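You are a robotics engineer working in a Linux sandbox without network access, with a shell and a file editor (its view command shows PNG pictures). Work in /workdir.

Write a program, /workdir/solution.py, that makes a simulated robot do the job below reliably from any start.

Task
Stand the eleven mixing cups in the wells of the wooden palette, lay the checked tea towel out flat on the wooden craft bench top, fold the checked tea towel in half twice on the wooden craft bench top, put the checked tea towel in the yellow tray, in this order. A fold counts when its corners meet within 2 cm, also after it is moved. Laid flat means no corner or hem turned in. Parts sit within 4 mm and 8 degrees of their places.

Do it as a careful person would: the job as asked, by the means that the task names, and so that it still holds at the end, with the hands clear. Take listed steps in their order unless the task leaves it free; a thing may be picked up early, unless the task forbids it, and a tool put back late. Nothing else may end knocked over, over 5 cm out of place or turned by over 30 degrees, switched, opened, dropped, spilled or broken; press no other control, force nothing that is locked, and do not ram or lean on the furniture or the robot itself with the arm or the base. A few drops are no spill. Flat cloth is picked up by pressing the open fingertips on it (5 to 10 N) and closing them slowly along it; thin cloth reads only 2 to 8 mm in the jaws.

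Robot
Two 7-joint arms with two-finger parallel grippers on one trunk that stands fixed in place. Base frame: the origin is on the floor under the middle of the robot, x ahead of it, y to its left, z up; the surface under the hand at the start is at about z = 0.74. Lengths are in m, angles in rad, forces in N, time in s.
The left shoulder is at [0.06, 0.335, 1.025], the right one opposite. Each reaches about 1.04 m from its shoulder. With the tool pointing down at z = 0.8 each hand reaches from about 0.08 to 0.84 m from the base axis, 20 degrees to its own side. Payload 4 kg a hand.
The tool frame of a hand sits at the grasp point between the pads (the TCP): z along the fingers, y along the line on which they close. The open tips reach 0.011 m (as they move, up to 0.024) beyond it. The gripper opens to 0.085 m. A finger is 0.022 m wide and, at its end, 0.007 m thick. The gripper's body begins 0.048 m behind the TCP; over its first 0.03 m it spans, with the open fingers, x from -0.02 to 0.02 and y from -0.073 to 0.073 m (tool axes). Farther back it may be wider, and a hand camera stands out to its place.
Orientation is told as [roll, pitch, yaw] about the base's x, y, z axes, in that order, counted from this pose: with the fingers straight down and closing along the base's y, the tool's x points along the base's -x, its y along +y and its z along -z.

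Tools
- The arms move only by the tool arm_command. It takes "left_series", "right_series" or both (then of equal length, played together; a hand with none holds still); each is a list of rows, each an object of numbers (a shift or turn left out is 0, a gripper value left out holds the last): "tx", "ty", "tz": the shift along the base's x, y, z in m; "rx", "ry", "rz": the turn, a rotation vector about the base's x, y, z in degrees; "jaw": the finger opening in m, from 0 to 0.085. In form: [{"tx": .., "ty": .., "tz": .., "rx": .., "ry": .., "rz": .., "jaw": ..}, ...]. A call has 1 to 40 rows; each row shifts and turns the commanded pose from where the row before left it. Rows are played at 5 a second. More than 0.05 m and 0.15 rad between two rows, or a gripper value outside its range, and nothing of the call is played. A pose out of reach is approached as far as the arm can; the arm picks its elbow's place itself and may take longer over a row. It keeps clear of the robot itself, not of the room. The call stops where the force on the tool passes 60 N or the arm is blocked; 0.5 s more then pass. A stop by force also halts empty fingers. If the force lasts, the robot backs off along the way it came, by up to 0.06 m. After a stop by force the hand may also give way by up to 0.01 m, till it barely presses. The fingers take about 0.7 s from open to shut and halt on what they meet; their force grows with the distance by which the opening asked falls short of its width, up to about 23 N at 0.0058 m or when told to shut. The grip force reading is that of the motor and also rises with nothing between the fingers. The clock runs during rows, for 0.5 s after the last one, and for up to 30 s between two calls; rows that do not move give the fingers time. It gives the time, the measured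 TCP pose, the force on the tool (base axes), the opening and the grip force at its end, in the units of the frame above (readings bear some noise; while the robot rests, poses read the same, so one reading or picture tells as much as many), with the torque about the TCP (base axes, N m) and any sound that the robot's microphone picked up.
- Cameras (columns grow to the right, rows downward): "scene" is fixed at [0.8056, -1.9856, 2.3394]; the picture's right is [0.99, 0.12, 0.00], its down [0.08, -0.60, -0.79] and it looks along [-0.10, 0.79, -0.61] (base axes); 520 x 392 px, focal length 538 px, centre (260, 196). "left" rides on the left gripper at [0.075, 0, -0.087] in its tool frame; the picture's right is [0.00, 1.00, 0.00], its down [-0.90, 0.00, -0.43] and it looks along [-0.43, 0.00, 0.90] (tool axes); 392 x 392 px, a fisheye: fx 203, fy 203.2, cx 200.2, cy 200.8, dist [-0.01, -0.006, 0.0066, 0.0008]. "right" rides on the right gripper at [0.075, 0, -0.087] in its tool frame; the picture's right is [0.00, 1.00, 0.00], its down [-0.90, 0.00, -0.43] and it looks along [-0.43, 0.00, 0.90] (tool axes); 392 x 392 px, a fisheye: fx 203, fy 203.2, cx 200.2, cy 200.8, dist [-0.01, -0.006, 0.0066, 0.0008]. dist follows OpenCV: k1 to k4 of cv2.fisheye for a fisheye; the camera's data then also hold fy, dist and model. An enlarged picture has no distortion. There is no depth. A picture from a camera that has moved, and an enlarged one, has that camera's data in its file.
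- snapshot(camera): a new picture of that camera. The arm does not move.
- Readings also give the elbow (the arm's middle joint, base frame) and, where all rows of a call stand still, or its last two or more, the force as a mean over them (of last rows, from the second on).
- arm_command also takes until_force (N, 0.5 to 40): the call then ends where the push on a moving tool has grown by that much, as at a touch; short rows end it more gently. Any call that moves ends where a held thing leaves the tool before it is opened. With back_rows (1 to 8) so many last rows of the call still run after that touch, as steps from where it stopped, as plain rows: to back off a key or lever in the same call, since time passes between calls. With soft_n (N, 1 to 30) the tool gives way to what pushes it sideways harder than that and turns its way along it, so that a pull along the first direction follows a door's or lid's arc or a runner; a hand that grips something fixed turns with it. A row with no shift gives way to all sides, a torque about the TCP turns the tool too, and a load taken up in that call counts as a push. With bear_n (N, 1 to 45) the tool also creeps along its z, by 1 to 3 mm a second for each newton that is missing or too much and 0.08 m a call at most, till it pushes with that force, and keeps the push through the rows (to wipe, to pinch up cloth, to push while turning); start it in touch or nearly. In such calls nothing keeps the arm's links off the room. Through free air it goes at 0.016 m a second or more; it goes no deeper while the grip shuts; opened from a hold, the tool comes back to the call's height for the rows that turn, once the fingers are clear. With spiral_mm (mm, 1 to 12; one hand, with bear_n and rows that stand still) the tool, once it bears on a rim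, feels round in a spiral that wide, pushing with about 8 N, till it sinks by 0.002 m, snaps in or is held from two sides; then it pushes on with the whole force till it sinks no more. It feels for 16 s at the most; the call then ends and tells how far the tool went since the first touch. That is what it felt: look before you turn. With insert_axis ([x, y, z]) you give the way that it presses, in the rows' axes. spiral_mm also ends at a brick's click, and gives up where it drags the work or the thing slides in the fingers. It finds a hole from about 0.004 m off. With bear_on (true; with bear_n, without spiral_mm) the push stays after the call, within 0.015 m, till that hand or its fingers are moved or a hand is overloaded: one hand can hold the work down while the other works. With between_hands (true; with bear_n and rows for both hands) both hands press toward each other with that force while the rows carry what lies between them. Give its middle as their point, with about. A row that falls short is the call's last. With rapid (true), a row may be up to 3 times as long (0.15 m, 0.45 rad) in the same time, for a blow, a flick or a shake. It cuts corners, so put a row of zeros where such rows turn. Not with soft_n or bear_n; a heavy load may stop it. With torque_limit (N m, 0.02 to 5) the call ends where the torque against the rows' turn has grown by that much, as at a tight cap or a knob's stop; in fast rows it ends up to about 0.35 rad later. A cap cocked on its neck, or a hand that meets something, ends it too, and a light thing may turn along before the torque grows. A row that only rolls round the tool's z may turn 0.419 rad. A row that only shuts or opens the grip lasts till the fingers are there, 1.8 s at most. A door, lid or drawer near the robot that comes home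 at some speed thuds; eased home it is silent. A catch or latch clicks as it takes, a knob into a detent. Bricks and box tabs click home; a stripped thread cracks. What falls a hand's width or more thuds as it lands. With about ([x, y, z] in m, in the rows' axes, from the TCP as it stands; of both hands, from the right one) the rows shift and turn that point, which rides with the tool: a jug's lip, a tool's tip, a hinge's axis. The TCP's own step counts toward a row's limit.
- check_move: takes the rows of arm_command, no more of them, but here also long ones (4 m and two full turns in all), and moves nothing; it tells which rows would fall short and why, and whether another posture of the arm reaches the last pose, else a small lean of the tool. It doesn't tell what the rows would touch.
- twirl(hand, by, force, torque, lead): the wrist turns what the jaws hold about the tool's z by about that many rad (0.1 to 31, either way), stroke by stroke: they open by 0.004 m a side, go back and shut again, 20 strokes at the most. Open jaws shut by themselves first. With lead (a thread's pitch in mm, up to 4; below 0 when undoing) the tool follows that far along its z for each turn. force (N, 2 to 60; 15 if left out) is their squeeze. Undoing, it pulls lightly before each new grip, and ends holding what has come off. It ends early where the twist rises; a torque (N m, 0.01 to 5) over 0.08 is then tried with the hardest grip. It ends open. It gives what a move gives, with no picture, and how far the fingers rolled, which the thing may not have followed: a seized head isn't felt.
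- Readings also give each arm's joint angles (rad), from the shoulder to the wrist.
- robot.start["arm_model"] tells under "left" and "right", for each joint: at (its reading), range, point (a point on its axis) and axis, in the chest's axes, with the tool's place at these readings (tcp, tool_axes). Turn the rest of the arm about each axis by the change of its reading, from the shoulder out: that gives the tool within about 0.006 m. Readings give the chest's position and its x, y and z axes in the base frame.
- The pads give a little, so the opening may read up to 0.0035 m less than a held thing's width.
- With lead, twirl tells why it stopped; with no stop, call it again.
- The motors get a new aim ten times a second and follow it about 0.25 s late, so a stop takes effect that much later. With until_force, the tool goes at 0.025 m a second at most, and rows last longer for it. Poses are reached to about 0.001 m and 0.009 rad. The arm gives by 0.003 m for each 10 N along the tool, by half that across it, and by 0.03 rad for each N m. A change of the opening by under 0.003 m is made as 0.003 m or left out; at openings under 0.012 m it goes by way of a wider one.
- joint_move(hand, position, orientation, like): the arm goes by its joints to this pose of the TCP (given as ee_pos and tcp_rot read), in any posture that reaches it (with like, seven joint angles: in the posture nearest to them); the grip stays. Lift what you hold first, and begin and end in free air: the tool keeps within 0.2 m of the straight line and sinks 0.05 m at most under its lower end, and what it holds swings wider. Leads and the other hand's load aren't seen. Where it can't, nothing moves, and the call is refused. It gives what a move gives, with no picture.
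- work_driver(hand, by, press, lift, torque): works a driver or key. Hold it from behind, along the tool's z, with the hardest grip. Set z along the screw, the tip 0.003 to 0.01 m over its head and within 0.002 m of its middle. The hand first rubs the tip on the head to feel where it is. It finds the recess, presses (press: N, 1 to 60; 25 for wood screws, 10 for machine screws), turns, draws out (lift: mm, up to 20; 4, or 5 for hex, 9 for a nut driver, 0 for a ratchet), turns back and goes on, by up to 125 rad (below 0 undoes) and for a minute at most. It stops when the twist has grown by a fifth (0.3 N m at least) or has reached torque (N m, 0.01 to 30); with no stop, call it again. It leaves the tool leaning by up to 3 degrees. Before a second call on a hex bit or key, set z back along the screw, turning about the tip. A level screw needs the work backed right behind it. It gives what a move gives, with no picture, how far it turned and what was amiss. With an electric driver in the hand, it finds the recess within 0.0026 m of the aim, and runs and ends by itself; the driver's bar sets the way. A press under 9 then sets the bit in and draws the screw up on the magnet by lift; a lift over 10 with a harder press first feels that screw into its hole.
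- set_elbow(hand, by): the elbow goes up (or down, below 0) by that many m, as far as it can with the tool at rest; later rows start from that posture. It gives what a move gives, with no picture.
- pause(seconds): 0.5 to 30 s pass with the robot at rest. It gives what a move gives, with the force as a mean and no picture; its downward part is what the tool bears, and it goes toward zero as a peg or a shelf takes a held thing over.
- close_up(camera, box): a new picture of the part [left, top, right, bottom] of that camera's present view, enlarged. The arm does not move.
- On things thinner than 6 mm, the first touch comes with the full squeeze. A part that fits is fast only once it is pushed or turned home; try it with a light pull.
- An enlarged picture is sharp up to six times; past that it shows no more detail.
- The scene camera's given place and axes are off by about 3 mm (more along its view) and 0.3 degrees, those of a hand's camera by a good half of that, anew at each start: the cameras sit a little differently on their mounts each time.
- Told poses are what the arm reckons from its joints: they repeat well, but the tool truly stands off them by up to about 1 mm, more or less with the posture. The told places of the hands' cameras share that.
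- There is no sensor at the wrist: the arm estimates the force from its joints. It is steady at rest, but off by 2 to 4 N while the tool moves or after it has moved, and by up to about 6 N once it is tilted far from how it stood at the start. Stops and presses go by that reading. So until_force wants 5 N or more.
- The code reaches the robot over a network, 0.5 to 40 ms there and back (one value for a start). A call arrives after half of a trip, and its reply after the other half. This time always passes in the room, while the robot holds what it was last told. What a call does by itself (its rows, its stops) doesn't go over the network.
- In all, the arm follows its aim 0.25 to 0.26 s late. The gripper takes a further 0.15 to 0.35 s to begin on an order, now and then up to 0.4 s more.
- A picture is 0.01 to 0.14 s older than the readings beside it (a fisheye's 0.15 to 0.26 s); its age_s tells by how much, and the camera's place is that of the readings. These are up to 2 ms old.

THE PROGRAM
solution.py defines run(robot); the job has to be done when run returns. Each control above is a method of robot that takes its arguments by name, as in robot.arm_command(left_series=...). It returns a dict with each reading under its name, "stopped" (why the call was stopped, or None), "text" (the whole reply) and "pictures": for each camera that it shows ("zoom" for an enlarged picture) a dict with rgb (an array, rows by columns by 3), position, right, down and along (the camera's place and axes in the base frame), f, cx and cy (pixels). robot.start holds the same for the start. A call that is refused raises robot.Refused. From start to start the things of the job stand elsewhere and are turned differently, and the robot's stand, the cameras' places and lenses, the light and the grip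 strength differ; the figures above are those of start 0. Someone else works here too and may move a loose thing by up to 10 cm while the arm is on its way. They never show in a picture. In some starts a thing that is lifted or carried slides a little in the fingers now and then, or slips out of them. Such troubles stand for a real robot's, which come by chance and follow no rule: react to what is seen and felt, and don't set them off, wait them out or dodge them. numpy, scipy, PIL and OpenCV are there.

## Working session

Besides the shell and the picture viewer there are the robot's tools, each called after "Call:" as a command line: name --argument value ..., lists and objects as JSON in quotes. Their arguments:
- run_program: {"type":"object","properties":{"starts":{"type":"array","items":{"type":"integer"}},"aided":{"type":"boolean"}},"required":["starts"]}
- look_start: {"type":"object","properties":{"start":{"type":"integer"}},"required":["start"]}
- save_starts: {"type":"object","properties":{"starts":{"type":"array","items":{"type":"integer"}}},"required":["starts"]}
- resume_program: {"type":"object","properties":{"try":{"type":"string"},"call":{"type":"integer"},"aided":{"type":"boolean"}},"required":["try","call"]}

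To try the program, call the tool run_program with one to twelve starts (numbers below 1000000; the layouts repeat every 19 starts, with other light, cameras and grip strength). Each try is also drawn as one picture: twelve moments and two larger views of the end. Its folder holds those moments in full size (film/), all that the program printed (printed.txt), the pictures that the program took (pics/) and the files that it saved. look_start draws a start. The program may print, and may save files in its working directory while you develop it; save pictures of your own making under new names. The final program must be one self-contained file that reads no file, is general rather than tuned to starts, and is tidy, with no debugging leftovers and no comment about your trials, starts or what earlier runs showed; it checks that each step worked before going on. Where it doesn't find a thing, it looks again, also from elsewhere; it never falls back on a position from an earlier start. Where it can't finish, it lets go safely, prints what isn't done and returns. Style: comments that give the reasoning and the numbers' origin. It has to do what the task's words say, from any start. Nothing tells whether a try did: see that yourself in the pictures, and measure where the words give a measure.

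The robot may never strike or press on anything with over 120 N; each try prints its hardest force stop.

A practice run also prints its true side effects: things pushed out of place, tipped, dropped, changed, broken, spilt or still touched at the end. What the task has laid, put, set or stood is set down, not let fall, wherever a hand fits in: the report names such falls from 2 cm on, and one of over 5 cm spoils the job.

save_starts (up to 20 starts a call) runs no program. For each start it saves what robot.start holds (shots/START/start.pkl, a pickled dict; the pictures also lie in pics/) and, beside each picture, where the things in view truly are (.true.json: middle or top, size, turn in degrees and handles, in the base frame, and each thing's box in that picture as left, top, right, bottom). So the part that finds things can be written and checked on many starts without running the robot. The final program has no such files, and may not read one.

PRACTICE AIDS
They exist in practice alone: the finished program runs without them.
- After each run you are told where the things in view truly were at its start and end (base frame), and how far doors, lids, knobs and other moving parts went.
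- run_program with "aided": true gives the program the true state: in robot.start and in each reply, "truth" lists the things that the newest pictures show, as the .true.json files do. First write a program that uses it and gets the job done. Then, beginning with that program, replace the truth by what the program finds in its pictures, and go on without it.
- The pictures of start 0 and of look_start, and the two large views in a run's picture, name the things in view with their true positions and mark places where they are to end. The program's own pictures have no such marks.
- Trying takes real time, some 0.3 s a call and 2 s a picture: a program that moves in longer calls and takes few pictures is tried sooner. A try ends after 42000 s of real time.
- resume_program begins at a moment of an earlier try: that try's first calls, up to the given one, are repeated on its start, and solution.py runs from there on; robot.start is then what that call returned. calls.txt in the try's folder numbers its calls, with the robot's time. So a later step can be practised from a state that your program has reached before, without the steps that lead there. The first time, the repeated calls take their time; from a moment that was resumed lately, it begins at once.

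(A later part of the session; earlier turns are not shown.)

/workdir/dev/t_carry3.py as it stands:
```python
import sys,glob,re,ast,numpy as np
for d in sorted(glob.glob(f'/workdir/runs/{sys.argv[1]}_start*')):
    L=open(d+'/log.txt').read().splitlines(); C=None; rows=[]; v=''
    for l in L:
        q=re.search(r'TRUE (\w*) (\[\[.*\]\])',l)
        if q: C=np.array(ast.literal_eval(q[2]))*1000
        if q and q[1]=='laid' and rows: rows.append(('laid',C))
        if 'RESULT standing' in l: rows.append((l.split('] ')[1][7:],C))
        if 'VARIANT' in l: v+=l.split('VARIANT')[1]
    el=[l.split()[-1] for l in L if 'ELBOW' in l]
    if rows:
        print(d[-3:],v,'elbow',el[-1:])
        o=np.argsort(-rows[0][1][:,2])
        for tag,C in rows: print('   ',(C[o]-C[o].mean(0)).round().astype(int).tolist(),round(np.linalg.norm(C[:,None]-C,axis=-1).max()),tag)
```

```bash
cd /workdir && for d in runs/084_start*; do echo "=== $d"; grep -e 'JOB END' -e 'END budget' -e CRASH -e CUPS -e STOP $d/log.txt | cut -c1-110 | tr '\n' ' '; echo; done; python3 dev/t_carry3.py 084 | cut -c1-150
```

```text
=== runs/084_start748
[279 387s 551r] CUPS 11 True 0.0014 [0.769] 0 [900 1398s 6193r] END budget 
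=== runs/084_start749
[205 238s 336r] CUPS 11 True 0.001 [0.769] 0 [1797 2184s 9257r] CUPS 11 True 0.001 [0.769] 0 [1797 2184s 9257r] JOB END 
=== runs/084_start750
[229 277s 423r] CUPS 11 True 0.0014 [0.769] 0 [540 671s 2188r] CUPS 11 True 0.0014 [0.769] 0 [540 671s 2188r] JOB END [1069 1487s 6174r] END budget 
=== runs/084_start751
[260 298s 437r] CUPS 11 True 0.0014 [0.769] 0 [1039 1435s 6018r] END budget 
=== runs/084_start752
[231 287s 430r] CUPS 11 True 0.0022 [0.769] 0 [578 760s 2626r] CUPS 11 True 0.0022 [0.769] 0 [578 760s 2626r] JOB END [1066 1506s 6297r] END budget 
=== runs/084_start753
[227 278s 406r] CUPS 11 True 0.0014 [0.769] 0 [836 1101s 3990r] CUPS 11 True 0.0014 [0.769] 0 [836 1101s 3990r] JOB END 
=== runs/084_start754
[246 288s 421r] CUPS 11 True 0.0014 [0.769] 0 [528 666s 2107r] CUPS 11 True 0.0014 [0.769] 0 [528 666s 2107r] JOB END [1119 1541s 6205r] END budget 
=== runs/084_start755
[221 270s 403r] CUPS 11 True 0.0014 [0.769] 0 [909 1274s 5056r] CUPS 11 True 0.0014 [0.769] 0 [909 1274s 5056r] JOB END 
=== runs/084_start756
[217 261s 379r] CUPS 11 True 0.001 [0.769] 0 [583 736s 2581r] CUPS 11 True 0.001 [0.769] 0 [583 736s 2581r] JOB END 
=== runs/084_start757
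[229 285s 423r] CUPS 11 True 0.001 [0.769] 0 [852 1202s 4960r] CUPS 11 True 0.001 [0.769] 0 [852 1202s 4960r] JOB END 
=== runs/084_start758
[216 258s 392r] CUPS 11 True 0.001 [0.769] 0 [1092 1524s 6622r] CUPS 11 True 0.001 [0.769] 0 [1092 1524s 6622r] JOB END 
=== runs/084_start759
[228 304s 457r] CUPS 11 True 0.002 [0.769] 0 [542 719s 2354r] CUPS 11 True 0.002 [0.769] 0 [542 719s 2354r] JOB END [887 1348s 6117r] END budget 
748  elbow []
    [[10, 2, 8], [4, -5, 2], [-13, 3, -4], [-2, -1, -6]] 26 standing 6.0 flat 19.6 est 19.6
    [[76, 215, 20], [-16, -146, -11], [64, -145, 3], [-124, 76, -11]] 374 laid
    [[97, 252, 16], [46, -228, -4], [-66, -84, -6], [-77, 60, -6]] 483 laid
    [[145, 122, 0], [-62, -178, -5], [-23, -132, 10], [-61, 188, -5]] 366 laid
750  elbow ['0.436']
    [[7, 5, 6], [2, -2, 0], [-1, -1, -2], [-7, -1, -4]] 19 standing 3.6 flat 13.8 est 15.6
    [[4, 4, 4], [2, -2, 0], [-2, -1, -2], [-4, 0, -2]] 12 laid
    [[4, 3, 4], [2, -2, 0], [-2, -1, -2], [-4, 0, -2]] 11 standing -3.3 flat 8.8 est 8.8
    [[35, 154, -10], [-107, -89, 12], [90, -194, 8], [-19, 130, -10]] 353 laid
    [[-110, -171, 0], [36, -14, -4], [68, 104, -4], [6, 80, 9]] 327 laid
    [[-109, -237, 3], [123, 34, -1], [-67, 243, -1], [53, -40, -1]] 482 laid
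    [[100, -211, 20], [100, 156, -7], [-153, 166, -10], [-47, -111, -4]] 455 laid
    [[92, -94, -6], [115, 114, -6], [-136, 142, 5], [-71, -162, 7]] 332 laid
    [[-170, -141, -5], [163, -131, -5], [164, 152, -5], [-156, 120, 14]] 444 laid
    [[117, -189, 3], [107, 178, -8], [-127, 195, -7], [-96, -184, 12]] 455 laid
    [[-155, 144, 0], [145, 128, 0], [149, -135, 1], [-138, -136, 0]] 413 laid
    [[106, 151, 0], [108, -170, 2], [-130, -132, 0], [-84, 150, -2]] 373 laid
    [[-86, -211, -19], [-134, 178, -19], [117, 164, 12], [102, -130, 26]] 428 laid
    [[-169, 142, 0], [165, 133, 0], [166, -146, 0], [-162, -130, 0]] 442 laid
    [[110, 188, 1], [112, -195, -1], [-125, -190, 0], [-96, 196, -1]] 445 laid
    [[115, 196, 0], [115, -192, 0], [-120, -197, 1], [-110, 193, 0]] 458 laid
    [[117, 193, -3], [117, -186, 9], [-121, -199, -3], [-113, 192, -3]] 459 laid
751  elbow ['0.422']
    [[3, -1, 3], [2, 2, 0], [2, -5, -1], [-6, 3, -2]] 11 standing 0.8 flat 40.9 est 40.9
    [[77, -272, -4], [90, 254, 18], [-107, 64, -12], [-61, -48, -3]] 527 laid
    [[-109, -187, 36], [141, 193, -13], [-122, 180, -9], [89, -185, -13]] 457 laid
    [[92, -188, -4], [-114, 193, -4], [96, 182, -3], [-74, -187, 10]] 433 laid
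    [[125, -195, -4], [-115, 183, 2], [95, 195, -10], [-104, -183, 12]] 448 laid
    [[106, -192, 10], [-115, 193, -4], [109, 186, -10], [-100, -187, 5]] 444 laid
    [[114, -200, -5], [-122, 196, -1], [114, 190, -5], [-106, -186, 10]] 462 laid
    [[114, -199, -4], [-120, 198, -2], [114, 188, -4], [-106, -186, 10]] 461 laid
    [[-4, -22, -5], [2, 4, -5], [2, -1, 2], [0, 20, 7]] 44 standing -6.1 flat 52.2 est 52.2
    [[73, 251, 26], [70, -257, 18], [-109, -77, -22], [-35, 83, -22]] 508 laid
    [[-66, 252, 11], [169, -164, 2], [-63, -138, -6], [-39, 50, -6]] 478 laid
752  elbow ['0.4062']
    [[-4, 3, 4], [4, -2, 0], [6, -1, -1], [-6, 0, -2]] 12 standing -5.7 flat 13.4 est 13.4
    [[0, 2, 3], [2, -2, 0], [4, 0, -1], [-6, 0, -2]] 11 laid
    [[0, 1, 3], [2, -2, 0], [4, -1, -1], [-6, 1, -2]] 11 standing -5.1 flat 8.4 est 8.4
    [[-38, 0, -8], [55, 216, 15], [-93, 0, -3], [76, -216, -5]] 434 laid
    [[37, -91, -20], [162, 127, -18], [-101, 122, 14], [-98, -159, 24]] 389 laid
    [[66, -195, -10], [151, 177, -12], [-116, 172, 14], [-102, -155, 6]] 418 laid
    [[-169, -142, 2], [167, -141, -3], [167, 147, -3], [-165, 137, 4]] 443 laid
    [[114, -191, 5], [113, 186, -4], [-113, 197, -3], [-115, -191, 2]] 450 laid
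    [[-2, -40, -6], [0, 61, 7], [-2, -14, -6], [2, -7, 5]] 102 standing -4.6 flat 18.7 est 18.7
    [[2, -41, -10], [-8, 58, 19], [2, -12, -10], [6, -6, 0]] 104 laid
    [[-1, -41, -6], [-3, 61, 9], [0, -13, -6], [4, -8, 4]] 103 standing -2.1 flat 23.8 est 23.8
    [[-126, 69, -3], [128, -206, 11], [4, 26, -9], [-7, 112, 2]] 375 laid
    [[79, 256, 6], [-94, -68, -18], [92, -244, 29], [-77, 55, -18]] 501 laid
753  elbow ['0.418']
    [[-6, 2, 3], [-2, -1, 0], [4, -1, -1], [3, 1, -3]] 11 standing -6.1 flat 9.1 est 9.1
    [[-8, -2, 4], [-6, -4, 0], [6, 0, 0], [8, 4, -2]] 17 laid
    [[-8, -1, 4], [-6, -4, -1], [6, 0, 0], [8, 4, -2]] 17 standing -4.0 flat 19.9 est 19.9
    [[22, 160, -10], [-74, -102, -2], [95, -202, 21], [-43, 142, -10]] 372 laid
    [[-104, 69, 0], [75, -242, 10], [-79, -69, -8], [108, 241, -2]] 484 laid
    [[58, 218, -14], [162, -161, -8], [-104, -194, 6], [-116, 136, 18]] 443 laid
    [[117, 194, -2], [118, -190, 2], [-117, -200, 4], [-118, 196, -2]] 458 laid
    [[-6, 0, 4], [1, -1, 0], [6, -1, -1], [-2, 1, -4]] 13 standing -5.5 flat 9.9 est 9.9
    [[-3, 0, 4], [-1, -2, 0], [5, 0, 0], [-2, 2, -3]] 9 laid
    [[-2, 0, 4], [-1, -2, -1], [6, 0, 0], [-2, 2, -4]] 9 standing 5.3 flat 12.0 est 15.4
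754  elbow []
    [[5, 4, 4], [2, -2, 0], [5, -2, -2], [-11, 0, -2]] 18 standing -7.5 flat 9.2 est 9.2
    [[2, 3, 2], [2, -2, 1], [4, -1, -2], [-8, 1, -2]] 13 laid
    [[2, 2, 2], [2, -2, 1], [4, -1, -2], [-8, 1, -2]] 13 standing 0.0 flat 7.3 est 7.3
    [[13, 160, -2], [56, -169, 0], [-5, -191, -2], [-64, 199, 4]] 394 laid
    [[120, 196, 0], [118, -197, 0], [-119, -194, 0], [-119, 195, 0]] 458 laid
    [[2, 4, 4], [1, -2, 0], [2, -2, -2], [-5, 0, -2]] 10 standing -6.5 flat 9.5 est 9.5
    [[0, 2, 3], [0, -2, 1], [2, -1, -1], [-4, 1, -2]] 6 laid
    [[1, 1, 3], [0, -2, 1], [2, -1, -1], [-4, 1, -2]] 7 standing 1.8 flat 10.3 est 11.5
    [[13, 170, -16], [-76, -94, -3], [81, -193, 29], [-17, 117, -9]] 372 laid
    [[62, 267, 17], [-80, -75, -17], [93, -241, 18], [-76, 50, -18]] 509 laid
    [[69, 254, 10], [-101, -58, -10], [74, -257, 16], [-41, 61, -18]] 511 laid
    [[-96, 200, 23], [-109, -177, -8], [141, -200, -14], [65, 176, -2]] 466 laid
    [[-3, -16, -18], [10, -10, -13], [-1, 7, 15], [-6, 19, 15]] 48 standing 11.1 flat 20.8 est 25.6
    [[56, -114, -9], [38, -59, -2], [58, 195, 10], [-154, -21, 1]] 310 laid
755  elbow []
    [[5, 14, 9], [2, 6, 4], [2, -8, -5], [-10, -12, -7]] 33 standing -4.9 flat 24.4 est 24.4
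    [[37, -156, -6], [108, 220, 15], [-101, 158, 0], [-43, -222, -8]] 468 laid
    [[107, -198, 0], [106, 192, -4], [-113, 186, 9], [-101, -182, -4]] 443 laid
    [[110, -185, 8], [114, 195, -6], [-122, 190, 2], [-102, -201, -6]] 451 laid
    [[-7, 6, -2], [-2, -5, -2], [4, -4, -1], [5, 3, 4]] 15 standing -4.2 flat 15.7 est 15.7
    [[-4, 8, -2], [-1, -5, -2], [4, -4, 0], [0, 2, 3]] 15 laid
    [[-3, 8, -2], [0, -5, -2], [4, -4, 0], [0, 2, 4]] 14 standing -2.1 flat 11.7 est 11.7
756  elbow ['0.439']
    [[3, 6, 11], [1, 4, -1], [1, -10, -2], [-5, 1, -7]] 21 standing -3.7 flat 16.4 est 16.4
    [[0, 4, 12], [2, 4, -2], [2, -9, -2], [-3, 2, -8]] 19 laid
    [[0, 4, 12], [2, 4, -2], [1, -9, -2], [-3, 2, -8]] 19 standing 0.6 flat 7.5 est 7.7
    [[-8, 114, 10], [8, -116, -4], [-66, 117, -4], [66, -114, 0]] 266 laid
    [[-135, 40, 6], [-23, 63, 0], [86, -168, 0], [73, 65, -6]] 304 laid
    [[-89, 62, -20], [-74, -70, -6], [65, -245, 14], [99, 254, 14]] 500 laid
    [[-109, 158, -4], [53, -126, -14], [-91, -210, 28], [148, 178, -10]] 458 laid
    [[-99, 166, 8], [113, -190, -2], [-147, -166, -7], [132, 191, 2]] 453 laid
    [[96, 182, 4], [-93, -188, 3], [97, -198, -2], [-101, 202, -4]] 446 laid
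    [[115, 191, 2], [-115, -185, 9], [118, -201, -5], [-119, 194, -5]] 461 laid
    [[0, 4, 8], [0, 1, -2], [6, -2, 2], [-6, -2, -8]] 19 standing 1.5 flat 6.9 est 8.2
    [[-2, 5, 8], [0, 0, -1], [4, -3, 2], [-4, -2, -9]] 18 laid
    [[-1, 4, 8], [0, 0, -1], [4, -4, 2], [-4, -1, -9]] 18 standing -11.6 flat 9.3 est 9.3
757  elbow []
    [[2, 6, 9], [6, 8, 4], [-3, -14, -7], [-4, 0, -7]] 27 standing -3.3 flat 28.6 est 28.6
    [[58, -235, 9], [55, 223, -1], [34, 117, 1], [-148, -104, -9]] 458 laid
    [[155, -180, -11], [-113, 177, 14], [66, 198, -2], [-109, -194, -1]] 447 laid
    [[124, -167, 0], [-122, 184, 0], [106, 192, 0], [-109, -209, 0]] 455 laid
    [[0, -1, 1], [-2, 4, -2], [-3, -3, 2], [5, -1, -1]] 9 standing -5.7 flat 14.9 est 14.9
    [[0, -1, 2], [-6, 1, -3], [4, 0, 3], [2, -1, -2]] 11 laid
    [[0, -1, 2], [-6, 2, -2], [4, -1, 2], [2, -1, -2]] 11 standing 2.0 flat 11.2 est 11.9
758  elbow ['0.4181']
    [[11, -10, 2], [5, -27, 2], [8, -18, -2], [-24, 54, -2]] 86 standing -2.9 flat 23.6 est 23.6
    [[10, -194, -10], [5, 80, -14], [-13, 112, 16], [-3, 2, 8]] 308 laid
    [[62, -204, -8], [-76, -140, -8], [-52, 140, 9], [66, 204, 6]] 408 laid
    [[83, -61, -11], [-100, -242, -4], [-86, 250, 25], [102, 53, -11]] 493 laid
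    [[111, -186, -9], [-147, -188, -9], [101, 190, 18], [-64, 184, 0]] 453 laid
    [[103, -179, -3], [-116, -196, -3], [123, 197, -1], [-109, 177, 7]] 460 laid
    [[-166, -135, -2], [-169, 156, -2], [168, -142, -2], [166, 120, 8]] 450 laid
    [[-4, 2, 1], [5, 2, 4], [8, 3, 0], [-10, -7, -5]] 21 standing 0.7 flat 23.7 est 23.7
    [[-110, 136, -1], [52, 194, -1], [22, -190, 3], [36, -140, -1]] 385 laid
    [[-93, 222, -4], [112, 110, -4], [44, -102, -2], [-64, -230, 10]] 453 laid
    [[-154, 162, -3], [102, 217, 5], [-48, -216, -3], [100, -163, 0]] 458 laid
    [[166, 132, 5], [168, -148, -6], [-173, 142, -6], [-162, -126, 8]] 448 laid
    [[-120, 193, -1], [124, 189, -1], [-118, -196, -1], [114, -186, 4]] 455 laid
    [[-5, 1, -2], [2, -1, 6], [5, 3, -2], [-2, -2, -2]] 11 standing 0.2 flat 10.4 est 10.5
    [[-4, 1, -1], [2, -2, 4], [4, 4, -1], [-2, -3, -1]] 9 laid
    [[-4, 2, -2], [1, -3, 4], [5, 4, -1], [-2, -3, -2]] 10 standing 2.1 flat 10.2 est 11.6
759  elbow ['0.42']
    [[1, 6, 3], [3, -5, 0], [2, -4, -1], [-5, 4, -3]] 12 standing -4.5 flat 14.8 est 14.8
    [[2, 4, 3], [1, -6, 1], [2, -2, -1], [-5, 3, -3]] 12 laid
    [[2, 4, 3], [0, -6, 0], [2, -2, -1], [-4, 4, -3]] 12 standing -4.0 flat 10.2 est 10.2
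    [[-64, 120, -6], [-68, 132, -7], [62, -130, 5], [68, -124, 7]] 293 laid
    [[-56, 103, -2], [-68, 129, -3], [52, -136, 10], [72, -97, -6]] 291 laid
    [[-54, 106, -2], [-72, 133, -4], [52, -132, 0], [73, -107, 6]] 293 laid
    [[-61, 147, -3], [-71, 86, -2], [66, -132, 7], [67, -100, -3]] 307 laid
    [[-10, 162, -10], [-27, 90, -10], [30, -135, 9], [6, -117, 12]] 300 laid
    [[-54, 175, -6], [-84, 54, -8], [68, -151, 22], [69, -78, -7]] 349 laid
    [[-22, 194, -7], [26, 66, -11], [8, -180, 28], [-10, -80, -11]] 377 laid
    [[62, 256, 16], [-66, -53, -4], [56, -261, 13], [-54, 58, -24]] 517 laid
    [[75, 267, 16], [-76, -59, -2], [69, -260, 8], [-67, 51, -21]] 527 laid
    [[-156, 146, -15], [14, 10, -1], [74, -256, 11], [68, 100, 5]] 463 laid
```

```bash
cd /workdir && grep -n -m1 'not in sight' runs/084_start749/log.txt; n=$(grep -n -m1 'not in sight' runs/084_start749/log.txt | cut -d: -f1); head -n $((n+1)) runs/084_start749/log.txt | tail -32 | cut -c1-230; grep -e '== ' -e FLAT -e TROUBLE runs/084_start749/log.txt | grep -v 'not in sight' | cut -c1-100 | head -40
```

```text
147:[294 375s 1091r] TROUBLE the towel is not in sight
[201 238s 334r]     fit [ 0.698 -0.402] Cup(centre=array([ 0.6982, -0.4012,  0.7688]), tilt=1.1952587579595713, towards=6.839707892259911) 1.33
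[202 238s 334r]     fit [ 0.698 -0.454] Cup(centre=array([ 0.6981, -0.4536,  0.7683]), tilt=0.8461895258329556, towards=-12.272410160080431) 1.34
[203 238s 335r]     fit [ 0.698 -0.506] Cup(centre=array([ 0.6981, -0.5055,  0.768 ]), tilt=0.8959530228007211, towards=-19.513092440856667) 1.34
[204 238s 336r]     fit [ 0.698 -0.558] Cup(centre=array([ 0.6977, -0.5581,  0.7682]), tilt=0.974599511797963, towards=-39.01631575003409) 1.28
[204 238s 336r] survey 11 11 [0.6, 0.3, 0.5, 0.6, 1.2, 0.3, 0.6, 0.6, 0.2, 0.5, 0.6]
[205 238s 336r] CUPS 11 True 0.001 [0.769] 0
[209 246s 344r] yellow tray Rectangle(centre=array([0.5896, 0.0885]), angle=-29.814159393310547, size=(0.2229305419921875, 0.21093951416015624))
[212 249s 348r] yellow tray Rectangle(centre=array([0.6153, 0.0782]), angle=-29.560352325439453, size=(0.26634521484375, 0.21639456176757813))
[216 253s 352r] yellow tray Rectangle(centre=array([0.6156, 0.0783]), angle=-29.744884490966797, size=(0.2667987060546875, 0.21637858581542968))
[219 256s 356r] follow tray [-0.002   0.      0.1476]
[228 269s 374r] yellow tray Rectangle(centre=array([0.6168, 0.3752]), angle=0.0, size=(0.26699993896484375, 0.216))
[238 275s 385r] look [([0.761, -0.31], 1, 0.22), ([0.786, -0.162], 1, 0.43)] hems []
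[238 275s 385r]   TRUE  [[0.615, -0.238, 0.741], [0.587, -0.115, 0.741], [0.631, -0.101, 0.741], [0.739, -0.264, 0.741]] 0.32 0.802
[238 275s 385r] == unravel 0
[243 291s 477r] pinched [('right', array([ 0.7025, -0.2413]), 0.0032, array([-0.2, -1.7,  8.3]), 0.7649)]
[244 292s 482r]   !! arm_command stopped in row 2 (right hand): the held thing left the tool; the commanded pose is now the measured one
[244 292s 482r] TROUBLE stopped in row 2 (right hand): the held thing left the tool; the commanded pose is now the measured one
[256 301s 498r] look [([0.762, -0.324], 0, 0.2)] hems [2.5, 4.4]
[256 301s 498r]   TRUE  [[0.614, -0.241, 0.741], [0.587, -0.115, 0.741], [0.633, -0.094, 0.742], [0.74, -0.267, 0.741]] 0.34 0.794
[256 301s 498r] == unravel 1
[261 318s 599r] pinched [('right', array([ 0.7064, -0.2536]), 0.0053, array([-2.1, -1.1,  8.4]), 0.7656)]
[262 320s 610r]   lifted [0.0024]
[263 325s 653r]   TRUE hang [[0.755, 0.066, 1.033], [0.711, 0.12, 0.953], [0.776, 0.104, 1.013], [0.733, 0.065, 1.129]] 0.12 1.256
[271 332s 725r] look [([0.543, -0.162], 0, 0.32)] hems []
[271 332s 725r]   TRUE  [[0.412, -0.223, 0.746], [0.51, -0.081, 0.741], [0.544, -0.161, 0.741], [0.342, -0.31, 0.781]] 0.21 0.891
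[275 346s 878r] pinched [('left', array([ 0.4747, -0.1158]), 0.0072, array([-2.2, -1. ,  9.1]), 0.7678)]
[276 348s 898r]   lifted [0.0053]
[278 354s 969r]   !! arm_command stopped in row 10 (left hand): the held thing left the tool; the commanded pose is now the measured one
[278 354s 969r] TROUBLE stopped in row 10 (left hand): the held thing left the tool; the commanded pose is now the measured one
[286 367s 1042r]   ELBOW y 0.402
[294 375s 1091r] TROUBLE the towel is not in sight
[306 389s 1166r] TROUBLE the towel is not in sight
[238 275s 385r] == unravel 0
[244 292s 482r] TROUBLE stopped in row 2 (right hand): the held thing left the tool; the commanded p
[256 301s 498r] == unravel 1
[278 354s 969r] TROUBLE stopped in row 10 (left hand): the held thing left the tool; the commanded p
[403 505s 1774r] TROUBLE the towel does not lie flat
[554 688s 2711r] TROUBLE the towel does not lie flat
[704 869s 3406r] TROUBLE the towel does not lie flat
[855 1051s 4012r] TROUBLE the towel does not lie flat
[1006 1232s 4868r] TROUBLE the towel does not lie flat
[1157 1416s 5817r] TROUBLE the towel does not lie flat
[1307 1596s 6622r] TROUBLE the towel does not lie flat
[1458 1779s 7362r] TROUBLE the towel does not lie flat
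[1610 1964s 8254r] TROUBLE the towel does not lie flat
[1762 2149s 9082r] TROUBLE the towel does not lie flat
```

```bash
cd /workdir && sed -n '274,292p' runs/084_start749/calls.txt | cut -c1-260; ls runs/084_start749/pics | sed -n '1,2p'; cat dev/pics.py; ls runs/084_start749/pics | grep -E '^(27[5-9]|28[0-9])_' | tr '\n' ' '; grep -h -B1 -A12 'row 1[0-9] (\(left\|right\) hand)' runs/084_start748/log.txt | grep -v 'look \[' | cut -c1-170 | head -50
```

```text
274 336.1 s arm_command
275 346.0 s arm_command
276 347.7 s arm_command
277 352.0 s arm_command
278 354.2 s arm_command
279 355.7 s arm_command
280 357.0 s arm_command
281 359.3 s arm_command
282 360.6 s arm_command
283 363.0 s arm_command
284 364.2 s pause
285 364.2 s snapshot
286 366.8 s arm_command
287 368.0 s pause
288 368.0 s snapshot
289 370.4 s arm_command
290 371.6 s pause
291 371.6 s snapshot
292 374.2 s arm_command
000_left.json
000_left.png
# python3 dev/pics.py RUN scale start:call[-call] ...   -> view/m.jpg
import sys,glob,re,os
run,scale=sys.argv[1:3]; F=[]
for a in sys.argv[3:]:
    s,c=a.split(':'); lo,hi=(list(map(int,c.split('-')))*2)[:2]
    F+=[f for f in sorted(glob.glob(f'/workdir/runs/{run}_start{s}/v*.jpg')) if lo<=int(re.findall(r'_(\d+)\.jpg',f)[0])<=hi]
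os.system(f'python3 /workdir/dev/flow.py {scale} '+' '.join(F))
284_right.json 284_right.png 287_right.json 287_right.png 288_zoom.json 288_zoom.png 289_zoom.json 289_zoom.png [415 608s 1933r]   lifted [0.004]
[417 615s 1987r]   !! arm_command stopped in row 10 (left hand): the force on the tool changed by as much as was asked; the commanded pose now l
[417 615s 1987r]   stretched 0.4309 [ 0.  -1.9 -0.3] [-1.6  4.4  0.3]
[417 615s 1987r]   TRUE  [[0.326, -0.245, 1.148], [0.318, 0.073, 0.999], [0.319, 0.254, 1.143], [0.311, -0.061, 0.959]] 0.13 1.152
[418 619s 2028r]   TRUE laid [[0.698, -0.244, 0.778], [0.578, 0.077, 0.761], [0.689, 0.248, 0.772], [0.519, -0.062, 0.741]] 0.37 0.781
[433 632s 2056r]   TRUE  [[0.686, -0.247, 0.753], [0.577, 0.081, 0.761], [0.701, 0.244, 0.743], [0.52, -0.056, 0.741]] 0.45 0.767
[434 632s 2057r] == by hem 0.281 -1 [(0.055, 0.0), (0.04, 0.052)]
[437 642s 2101r] pinched [('left', array([0.7049, 0.1955]), 0.0032, array([-3. ,  0.9,  8.8]), 0.7642), ('right', array([ 0.5671, -0.0536]), 0.0024, array([-4.6,  3.6,  8
[438 643s 2109r]   lifted [0.0032, 0.0024]
[440 650s 2166r]   !! arm_command stopped in row 7 (left hand): the force on the tool changed by as much as was asked; the commanded pose now li
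[440 650s 2166r]   stretched 0.3127 [-0.1 -0.4  1.9] [-3.3  1.6 -0.3]
[440 650s 2166r]   TRUE  [[0.858, -0.172, 0.897], [0.783, -0.043, 1.059], [0.834, 0.192, 1.142], [0.822, -0.198, 1.109]] 0.15 1.163
[441 655s 2218r]   TRUE laid [[0.596, -0.217, 0.756], [0.413, -0.027, 0.741], [0.379, 0.181, 0.757], [0.356, -0.197, 0.743]] 0.36 0.792
--
[455 673s 2289r]   lifted [0.0036, 0.0028]
[457 680s 2360r]   !! arm_command stopped in row 12 (left hand): the force on the tool changed by as much as was asked; the commanded pose now l
[457 680s 2360r]   stretched 0.3835 [-1.1 -1.4  0.9] [-3.2  3.4 -0.3]
[457 680s 2360r]   TRUE  [[0.873, -0.235, 0.935], [0.793, -0.063, 1.033], [0.816, 0.177, 1.144], [0.823, -0.204, 1.097]] 0.14 1.154
[458 685s 2404r]   TRUE laid [[0.565, -0.265, 0.762], [0.432, -0.051, 0.741], [0.367, 0.17, 0.773], [0.36, -0.21, 0.741]] 0.36 0.778
[467 691s 2419r]   TRUE  [[0.566, -0.265, 0.762], [0.432, -0.051, 0.741], [0.357, 0.167, 0.747], [0.358, -0.211, 0.741]] 0.36 0.772
[467 691s 2419r] == unravel 0
[472 701s 2450r]   !! arm_command stopped in row 15 (left hand): the held thing left the tool; the commanded pose is now the measured one
[472 701s 2450r] pinched [('left', array([0.3645, 0.1201]), 0.0104, array([-0.1,  2. ,  1.5]), 0.7642)]
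[474 704s 2460r] TROUBLE stopped in row 15 (left hand): the held thing left the tool; the commanded pose is now the measured one
[481 708s 2467r]   TRUE  [[0.565, -0.265, 0.762], [0.432, -0.051, 0.741], [0.354, 0.166, 0.749], [0.358, -0.211, 0.741]] 0.36 0.775
[481 708s 2467r] == unravel 1
[486 717s 2480r]   !! arm_command stopped in row 13 (left hand): the held thing left the tool; the commanded pose is now the measured one
[486 717s 2480r] pinched [('left', array([0.3612, 0.1199]), 0.03, array([-0.4,  1.6, -1.1]), 0.7636)]
[488 719s 2484r] TROUBLE stopped in row 13 (left hand): the held thing left the tool; the commanded pose is now the measured one
[495 723s 2492r]   TRUE  [[0.565, -0.265, 0.762], [0.432, -0.051, 0.741], [0.354, 0.166, 0.749], [0.358, -0.211, 0.741]] 0.36 0.775
[495 723s 2492r] == unravel 2
[500 739s 2576r] pinched [('right', array([ 0.5352, -0.2348]), 0.006, array([-4.1, -1.5,  9. ]), 0.7663)]
[501 741s 2592r]   lifted [0.0044]
[502 745s 2627r]   TRUE hang [[0.737, 0.073, 1.226], [0.722, 0.076, 0.957], [0.768, 0.213, 0.841], [0.811, 0.144, 1.057]] 0.1 1.259
[510 753s 2692r]   TRUE  [[0.328, -0.277, 0.88], [0.451, -0.053, 0.741], [0.647, -0.001, 0.749], [0.439, -0.19, 0.741]] 0.35 0.888
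[514 769s 2794r] pinched [('left', array([ 0.5919, -0.0148]), 0.0044, array([0.2, 3.4, 8.8]), 0.7655)]
[515 770s 2801r]   lifted [0.004]
[517 778s 2862r]   !! arm_command stopped in row 15 (left hand): the held thing left the tool; the commanded pose is now the measured one
[517 778s 2862r] TROUBLE stopped in row 15 (left hand): the held thing left the tool; the commanded pose is now the measured one
[530 792s 2934r]   TRUE  [[0.733, 0.053, 0.752], [0.523, -0.069, 0.741], [0.514, -0.088, 0.741], [0.588, -0.011, 0.744]] 0.29 0.78
[530 792s 2934r] == unravel 0
[535 808s 3003r] pinched [('right', array([ 0.4439, -0.0453]), 0.0064, array([-0.3, -1.1,  8.5]), 0.7681)]
[536 808s 3009r]   lifted [0.0056]
[537 812s 3034r]   TRUE hang [[0.753, 0.192, 0.921], [0.782, 0.146, 1.152], [0.811, 0.122, 1.165], [0.801, 0.174, 1.008]] 0.1 1.26
[545 820s 3085r]   TRUE  [[0.481, 0.031, 0.755], [0.368, -0.243, 0.773], [0.386, -0.27, 0.793], [0.483, -0.142, 0.741]] 0.31 0.886
[549 831s 3148r] pinched [('left', array([ 0.4485, -0.0137]), 0.0048, array([-0.7,  1.9,  8.2]), 0.7654)]
[550 832s 3155r]   lifted [0.0044]
[552 838s 3207r]   !! arm_command stopped in row 11 (left hand): the force on the tool changed by as much as was asked; the commanded pose now l
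[552 838s 3207r]   stretched 0.3457 [-0.8 -0.8  0.1] [-1.   3.9  0.4]
[552 838s 3207r]   TRUE  [[0.321, 0.209, 1.157], [0.348, -0.123, 1.03], [0.354, -0.239, 1.053], [0.332, 0.032, 0.99]] 0.14 1.159
```

```bash
cd /workdir && grep -n -e 'RESULT' -e 'strip longer' -e '== fold' -e 'TROUBLE' -e TIPS -e 'loop' -e ' corners \[' -e ' over \[' -e '== carry' runs/084_start75{1,2,4,5,7,8}/log.txt runs/084_start748/log.txt | grep -v 'holds no' | sed 's/runs.084_start//; s/\/log.txt:[0-9]*://; s/\[array.*//' | cut -c1-125
```

```text
751[350 441s 1271r] TROUBLE stopped in row 2 (right hand): the held thing left the tool; the commanded pose is now the measur
751[480 621s 2235r] == fold 1 -90 shear 1.9 twist 5
751[492 635s 2250r]   TIPS [ 0.2  2.4  0.4 -2.9] [0, 3, 0, 0]
751[508 668s 2451r] RESULT [8. 9.] share 0.514 body [5. 1.] box [ 6. 11.]
751[508 668s 2451r]   strip longer 0.4 shorter 0.1 skew 1.3
751[508 668s 2451r] == fold 2 [0.3839 0.107 ] [0.5819 0.106 ] [ 0.3834 -0.188 ] [ 0.5839 -0.187 ]
751[515 682s 2496r]   loop 0.0025
751[525 692s 2589r]   corners [0.0025, 0.0025]
751[527 699s 2662r]   over [0.0025, 0.0025] 
751[543 718s 2709r] RESULT standing 0.8 flat 40.9 est 40.9
751[543 718s 2709r] RESULT [ 4.  7. 11.] share 0.239 body [-8.  3.] box [-2.  6.]
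751[543 718s 2709r] TROUBLE the corners of the folded towel do not meet
751[854 1120s 4214r] == fold 1 -90 shear -5.2 twist 14
751[866 1133s 4228r]   TIPS [ 5.7  1.2 -1.9  1. ] [15, 0, 0, 4]
751[882 1167s 4437r] RESULT [ 8. 25.] share 0.513 body [4. 2.] box [5. 9.]
751[882 1167s 4437r]   strip longer 0.9 shorter -1.9 skew -0.4
751[882 1167s 4437r] == fold 2 [0.3859 0.106 ] [0.5839 0.105 ] [ 0.3849 -0.188 ] [ 0.5829 -0.1895]
751[889 1181s 4486r]   loop 0.0025
751[899 1191s 4577r]   corners [0.0025, 0.0025]
751[901 1198s 4661r]   over [0.0028, 0.0025] 
751[917 1218s 4712r] RESULT standing -6.1 flat 52.2 est 52.2
751[917 1218s 4712r] RESULT [ 9. 22. 44.] share 0.255 body [-1.  4.] box [13.  9.]
751[917 1218s 4712r] TROUBLE the corners of the folded towel do not meet
752[268 339s 565r] TROUBLE stopped in row 2 (right hand): the held thing left the tool; the commanded pose is now the measure
752[417 558s 1765r] == fold 1 -90 shear -0.6 twist 8
752[429 573s 1781r]   TIPS [0.7 1.  0.2 0.4] [0, 1, 0, 0]
752[445 602s 1954r] RESULT [13. 19.] share 0.52 body [6. 3.] box [ 8. 13.]
752[445 602s 1954r]   strip longer -0.0 shorter 5.3 skew 2.9
752[445 602s 1954r] == fold 2 [0.3806 0.109 ] [0.5816 0.11  ] [ 0.3816 -0.186 ] [ 0.5826 -0.185 ]
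752[452 616s 1999r]   loop 0.0024
752[462 627s 2079r]   corners [0.0029, 0.0024]
752[464 633s 2141r]   over [0.0029, 0.0024] 
752[480 655s 2189r] RESULT standing -5.7 flat 13.4 est 13.4
752[480 655s 2189r] RESULT [ 2. 10. 12.] share 0.257 body [3. 2.] box [4. 6.]
752[503 679s 2222r] == carry
752[509 698s 2318r]   loop 0.004
752[519 708s 2435r]   corners [0.0055, 0.004]
752[522 712s 2484r]   TRUE over [[0.574, 0.059, 0.753], [0.577, 0.059, 0.745], [0.579, 0.062, 0.742], [0.567, 0.063, 0.742]] 
752[537 728s 2553r] RESULT standing -5.1 flat 8.4 est 8.4
752[537 728s 2553r] RESULT [ 2.  7. 11.] share 0.25 body [ 0. -0.] box [2. 2.]
752[770 1057s 3928r] == fold 1 0 shear -0.0 twist 7
752[782 1071s 3941r]   TIPS [ 2.6 -1.3  2.7  5.8] [5, 0, 3, 9]
752[811 1112s 4082r] == fold 1 -90 shear 1.1 twist 6
752[823 1125s 4096r]   TIPS [3.8 4.7 0.7 3. ] [10, 10, 0, 4]
752[840 1160s 4263r] RESULT [ 8. 16.] share 0.512 body [4. 1.] box [ 6. 11.]
752[840 1160s 4263r]   strip longer -1.4 shorter 0.1 skew 0.6
752[840 1160s 4263r] == fold 2 [0.3826 0.109 ] [0.5786 0.105 ] [ 0.3856 -0.187 ] [ 0.5811 -0.185 ]
752[846 1173s 4307r]   loop 0.0024
752[856 1183s 4386r]   corners [0.0024, 0.0024]
752[858 1190s 4460r]   over [0.0029, 0.0035] 
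752[874 1211s 4522r] RESULT standing -4.6 flat 18.7 est 18.7
752[874 1211s 4522r] RESULT [ 14.  35. 102.] share 0.258 body [ 6. -3.] box [18.  3.]
752[897 1236s 4557r] == carry
752[904 1255s 4650r]   loop 0.0024
752[914 1266s 4776r]   corners [0.0035, 0.0024]
752[917 1269s 4832r]   TRUE over [[0.586, 0.052, 0.755], [0.574, 0.122, 0.792], [0.584, 0.075, 0.757], [0.588, 0.087, 0.762]]
752[933 1284s 4900r] RESULT standing -2.1 flat 23.8 est 23.8
752[933 1284s 4900r] RESULT [ 12.  35. 103.] share 0.257 body [ 7. -6.] box [19.  1.]
752[933 1284s 4900r] TROUBLE the corners of the folded towel do not meet
754[367 459s 1237r] == fold 1 1 shear -3.8 twist 12
754[379 476s 1257r]   TIPS [0.3 0.2 0.  0. ] [1, 0, 2, 0]
754[395 505s 1435r] RESULT [ 7. 17.] share 0.51 body [2. 2.] box [5. 8.]
754[395 505s 1436r]   strip longer 0.6 shorter -0.9 skew 3.0
754[395 505s 1436r] == fold 2 [0.3841 0.1075] [0.5811 0.107 ] [ 0.3871 -0.179 ] [ 0.5811 -0.189 ]
754[402 520s 1483r]   loop 0.0024
754[412 530s 1573r]   corners [0.0028, 0.0024]
754[414 538s 1657r]   over [0.0028, 0.0024] 
754[429 557s 1702r] RESULT standing -7.5 flat 9.2 est 9.2
754[429 557s 1702r] RESULT [ 4.  9. 18.] share 0.251 body [-0.  0.] box [4. 5.]
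754[452 581s 1734r] == carry
754[459 602s 1837r]   loop 0.004
754[469 612s 1939r]   corners [0.006, 0.004]
754[472 616s 1985r]   TRUE over [[0.581, 0.049, 0.754], [0.58, 0.047, 0.745], [0.583, 0.05, 0.741], [0.568, 0.051, 0.741]] 0.
754[487 632s 2047r] RESULT standing 0.0 flat 7.3 est 7.3
754[487 632s 2047r] RESULT [ 4.  5. 13.] share 0.257 body [1. 4.] box [3. 6.]
754[616 799s 2814r] == fold 1 -90 shear 1.7 twist 5
754[628 815s 2832r]   TIPS [-0.9 -0.8 -1.1 -0.8] [0, 0, 0, 3]
754[644 844s 2987r] RESULT [ 8. 13.] share 0.516 body [5. 3.] box [ 6. 12.]
754[644 844s 2987r]   strip longer 0.8 shorter 0.7 skew 3.7
754[644 844s 2987r] == fold 2 [0.3781 0.1075] [0.5771 0.109 ] [ 0.3791 -0.1885] [ 0.5801 -0.183 ]
754[651 859s 3022r]   loop 0.0024
754[661 870s 3081r]   corners [0.0028, 0.0024]
754[663 877s 3132r]   over [0.0028, 0.0024] 
754[679 898s 3166r] RESULT standing -6.5 flat 9.5 est 9.5
754[679 898s 3166r] RESULT [ 2.  7. 10.] share 0.257 body [2. 3.] box [3. 5.]
754[702 921s 3194r] == carry
754[708 940s 3289r]   loop 0.004
754[718 951s 3366r]   corners [0.0052, 0.004]
754[721 954s 3402r]   TRUE over [[0.576, 0.054, 0.752], [0.574, 0.056, 0.743], [0.575, 0.057, 0.741], [0.569, 0.058, 0.741]] 
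754[736 970s 3448r] RESULT standing 1.8 flat 10.3 est 11.5
754[736 970s 3448r] RESULT [3. 5. 7.] share 0.257 body [1. 4.] box [3. 6.]
754[985 1328s 5073r] == fold 1 90 shear -24.3 twist 24
754[997 1342s 5090r]   TIPS [3.8 1.8 5.8 3.5] [4, 2, 10, 6]
754[1014 1375s 5290r] RESULT [16. 31.] share 0.51 body [3. 2.] box [5. 8.]
754[1014 1375s 5290r]   strip longer 0.3 shorter 1.1 skew 2.1
754[1014 1375s 5290r] == fold 2 [0.3856 0.108 ] [0.5811 0.109 ] [ 0.3841 -0.187 ] [ 0.5831 -0.186 ]
754[1021 1389s 5333r]   loop 0.0024
754[1031 1400s 5411r]   corners [0.0024, 0.0024]
754[1033 1407s 5476r]   over [0.0024, 0.0024] 
754[1049 1429s 5534r] RESULT standing 11.1 flat 20.8 est 25.6
754[1049 1429s 5534r] RESULT [13. 35. 48.] share 0.251 body [-1.  1.] box [ 3. 11.]
754[1049 1429s 5534r] TROUBLE the corners of the folded towel do not meet
755[526 759s 3180r] == fold 1 -90 shear 12.5 twist -9
755[538 775s 3199r]   TIPS [ 3.4  7.3 -0.3  7.4] [1, 10, 1, 12]
755[554 813s 3351r] RESULT [10. 13.] share 0.511 body [ 5. -0.] box [6. 9.]
755[554 813s 3351r]   strip longer 1.1 shorter 1.0 skew 3.5
755[554 813s 3351r] == fold 2 [0.3858 0.107 ] [0.5848 0.103 ] [ 0.3788 -0.185 ] [ 0.5768 -0.188 ]
755[560 826s 3379r]   loop 0.0024
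755[570 837s 3435r]   corners [0.0028, 0.0024]
755[572 844s 3484r]   over [0.0028, 0.0024] 
755[588 865s 3519r] RESULT standing -4.9 flat 24.4 est 24.4
755[588 865s 3519r] RESULT [ 9. 17. 33.] share 0.255 body [1. 3.] box [2. 8.]
755[588 865s 3519r] TROUBLE the corners of the folded towel do not meet
755[748 1072s 4190r] == fold 1 89 shear -8.9 twist 19
755[760 1086s 4206r]   TIPS [ 1.   0.1 -1.8  4.7] [0, 0, 0, 8]
755[777 1120s 4380r] RESULT [12. 16.] share 0.516 body [2. 6.] box [ 4. 11.]
755[777 1120s 4380r]   strip longer -0.5 shorter -2.3 skew 10.6
755[777 1120s 4380r] == fold 2 [0.3868 0.108 ] [0.5788 0.108 ] [ 0.3788 -0.187 ] [ 0.5763 -0.194 ]
755[783 1133s 4425r]   loop 0.002
755[793 1144s 4511r]   corners [0.0024, 0.002]
755[795 1152s 4594r]   over [0.0024, 0.002] 
755[810 1170s 4644r] RESULT standing -4.2 flat 15.7 est 15.7
755[810 1170s 4644r] RESULT [ 6. 12. 15.] share 0.254 body [-1.  4.] box [4. 8.]
755[833 1196s 4682r] == carry
755[840 1212s 4750r]   loop 0.002
755[850 1222s 4866r]   corners [0.0043, 0.002]
755[853 1226s 4916r]   TRUE over [[0.582, 0.048, 0.746], [0.578, 0.051, 0.753], [0.573, 0.06, 0.746], [0.577, 0.05, 0.741]] 0
755[868 1241s 4988r] RESULT standing -2.1 flat 11.7 est 11.7
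755[868 1241s 4988r] RESULT [ 5.  9. 14.] share 0.249 body [ 1. -2.] box [3. 4.]
757[282 346s 569r] TROUBLE stopped in row 11 (right hand): the held thing left the tool; the commanded pose is now the measur
757[344 468s 1551r] TROUBLE stopped in row 14 (right hand): the held thing left the tool; the commanded pose is now the measu
757[425 588s 2259r] == fold 1 90 shear -15.5 twist 24
757[437 603s 2276r]   TIPS [ 7.2  0.8  3.9 -2. ] [10, 2, 7, 0]
757[453 636s 2497r] RESULT [ 9. 19.] share 0.509 body [2. 2.] box [5. 8.]
757[453 636s 2497r]   strip longer 0.9 shorter -1.2 skew -0.7
757[453 636s 2497r] == fold 2 [0.3905 0.11  ] [0.5835 0.104 ] [ 0.3815 -0.185 ] [ 0.5805 -0.191 ]
757[460 651s 2544r]   loop 0.0021
757[470 662s 2635r]   corners [0.0029, 0.0021]
757[472 669s 2713r]   over [0.0029, 0.0036] 
757[488 690s 2766r] RESULT standing -3.3 flat 28.6 est 28.6
757[488 690s 2766r] RESULT [ 7. 17. 27.] share 0.263 body [ 6. -1.] box [13.  8.]
757[488 690s 2766r] TROUBLE the corners of the folded towel do not meet
757[533 768s 3124r] TROUBLE stopped in row 8 (right hand): the held thing left the tool; the commanded pose is now the measur
757[576 834s 3435r] TROUBLE stopped in row 2 (right hand): the held thing left the tool; the commanded pose is now the measur
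757[691 1002s 4090r] == fold 1 90 shear -0.8 twist 8
757[703 1016s 4104r]   TIPS [ 0.8  0.1 -2.4 -0.8] [0, 0, 0, 0]
757[719 1051s 4305r] RESULT [ 9. 19.] share 0.518 body [4. 4.] box [ 8. 10.]
757[719 1051s 4305r]   strip longer -1.3 shorter 2.6 skew 0.6
757[719 1051s 4305r] == fold 2 [0.3835 0.109 ] [0.5795 0.11  ] [ 0.3815 -0.187 ] [ 0.5795 -0.186 ]
757[725 1064s 4344r]   loop 0.0023
757[735 1074s 4429r]   corners [0.0029, 0.0023]
757[737 1081s 4495r]   over [0.0029, 0.0023] 
757[753 1102s 4546r] RESULT standing -5.7 flat 14.9 est 14.9
757[753 1102s 4546r] RESULT [4. 6. 9.] share 0.244 body [-5.  0.] box [-1.  7.]
757[776 1126s 4580r] == carry
757[783 1142s 4647r]   loop 0.0031
757[793 1152s 4772r]   corners [0.0047, 0.0031]
757[796 1156s 4821r]   TRUE over [[0.578, 0.067, 0.76], [0.575, 0.066, 0.758], [0.578, 0.069, 0.754], [0.569, 0.07, 0.754]] 0
757[811 1170s 4889r] RESULT standing 2.0 flat 11.2 est 11.9
757[811 1170s 4889r] RESULT [ 4.  4. 11.] share 0.247 body [-3.  2.] box [6. 6.]
758[323 404s 1141r] == fold 1 89 shear -14.0 twist 24
758[335 420s 1160r]   TIPS [ 5.1 -1.7 -2.1 -1. ] [5, 0, 0, 0]
758[351 455s 1406r] RESULT [ 8. 90.] share 0.501 body [-6.  7.] box [ 2. 16.]
758[351 455s 1406r]   strip longer 5.8 shorter -0.2 skew -4.2
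758[351 455s 1406r] == fold 2 [0.396 0.112] [0.5675 0.112 ] [ 0.3715 -0.189 ] [ 0.5685 -0.191 ]
758[358 469s 1454r]   loop 0.0024
758[368 479s 1541r]   corners [0.0018, 0.0024]
758[370 487s 1626r]   over [0.0018, 0.0028] 
758[386 507s 1673r] RESULT standing -2.9 flat 23.6 est 23.6
758[386 507s 1673r] RESULT [ 9. 18. 86.] share 0.252 body [1. 1.] box [ 3. 12.]
758[386 507s 1673r] TROUBLE the corners of the folded towel do not meet
758[636 892s 3704r] == fold 1 -2 shear 16.1 twist -14
758[648 906s 3720r]   TIPS [-0.4  1.5  5.5 -0.3] [0, 2, 11, 0]
758[664 934s 3833r] RESULT [17. 20.] share 0.508 body [2. 0.] box [5. 6.]
758[664 934s 3833r]   strip longer -2.5 shorter 3.1 skew -0.7
758[664 934s 3833r] == fold 2 [0.3845 0.105 ] [0.5785 0.1105] [ 0.385 -0.185] [ 0.5795 -0.186 ]
758[671 947s 3872r]   loop 0.0028
758[681 958s 3938r]   corners [0.0024, 0.0028]
758[683 964s 3988r]   over [0.0028, 0.0028] 
758[698 984s 4027r] RESULT standing 0.7 flat 23.7 est 23.7
758[698 984s 4027r] RESULT [ 5. 12. 21.] share 0.257 body [3. 1.] box [10.  7.]
758[698 984s 4027r] TROUBLE the corners of the folded towel do not meet
758[889 1257s 5581r] == fold 1 0 shear 0.3 twist 7
758[901 1272s 5598r]   TIPS [11.  -0.9 -3.2 -0.7] [14, 0, 0, 0]
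758[930 1314s 5788r] == fold 1 89 shear 1.7 twist 5
758[942 1330s 5807r]   TIPS [-0.1  7.7 -2.2 -1.2] [0, 13, 0, 0]
758[958 1369s 6056r] RESULT [13. 24.] share 0.52 body [5. 5.] box [ 9. 13.]
758[958 1369s 6056r]   strip longer 0.5 shorter 7.7 skew 2.3
758[958 1369s 6056r] == fold 2 [0.3805 0.108 ] [0.5835 0.109 ] [ 0.3815 -0.188 ] [ 0.5815 -0.189 ]
758[965 1383s 6101r]   loop 0.0024
758[975 1394s 6178r]   corners [0.0032, 0.0024]
758[977 1400s 6235r]   over [0.0032, 0.0024] 
758[993 1421s 6278r] RESULT standing 0.2 flat 10.4 est 10.5
758[993 1421s 6278r] RESULT [ 4.  9. 11.] share 0.252 body [-0.  2.] box [2. 8.]
758[1016 1444s 6312r] == carry
758[1023 1463s 6395r]   loop 0.0056
758[1033 1473s 6473r]   corners [0.0046, 0.0056]
758[1036 1476s 6508r]   TRUE over [[0.579, 0.075, 0.757], [0.568, 0.072, 0.754], [0.578, 0.066, 0.764], [0.573, 0.071, 0.754]
758[1051 1492s 6558r] RESULT standing 2.1 flat 10.2 est 11.6
758[1051 1492s 6558r] RESULT [ 5.  9. 10.] share 0.253 body [0. 2.] box [2. 6.]
748[474 704s 2460r] TROUBLE stopped in row 15 (left hand): the held thing left the tool; the commanded pose is now the measur
748[488 719s 2484r] TROUBLE stopped in row 13 (left hand): the held thing left the tool; the commanded pose is now the measur
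748[517 778s 2862r] TROUBLE stopped in row 15 (left hand): the held thing left the tool; the commanded pose is now the measur
748[718 1077s 4126r] == fold 1 -90 shear 6.7 twist -1
748[730 1092s 4142r]   TIPS [ 0.1 -2.5  6.5 14.8] [0, 0, 9, 21]
748[746 1127s 4347r] RESULT [13. 37.] share 0.515 body [3. 3.] box [ 7. 10.]
748[746 1127s 4347r]   strip longer 0.3 shorter 1.9 skew 7.6
748[746 1127s 4347r] == fold 2 [0.3828 0.108 ] [0.5708 0.114 ] [ 0.3838 -0.186 ] [ 0.5818 -0.184 ]
748[753 1141s 4389r]   loop 0.0024
748[763 1151s 4472r]   corners [0.0032, 0.0024]
748[765 1159s 4551r]   over [0.0032, 0.0024] 
748[781 1178s 4595r] RESULT standing 6.0 flat 19.6 est 19.6
748[781 1178s 4595r] RESULT [11. 12. 26.] share 0.26 body [2. 4.] box [ 6. 10.]
748[781 1178s 4595r] TROUBLE the corners of the folded towel do not meet
```

```bash
cd /workdir && python3 dev/pics.py 084 1.0 751:530-543 752:840-840 752:858-874 752:925-933 758:351-351 758:375-386 754:1040-1049 748:746-746 748:770-781 && ls -la view/m.jpg
```

```text
(665, 1799, 3)
-rw-r--r-- 1 agent agent 260567 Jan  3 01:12 view/m.jpg
```

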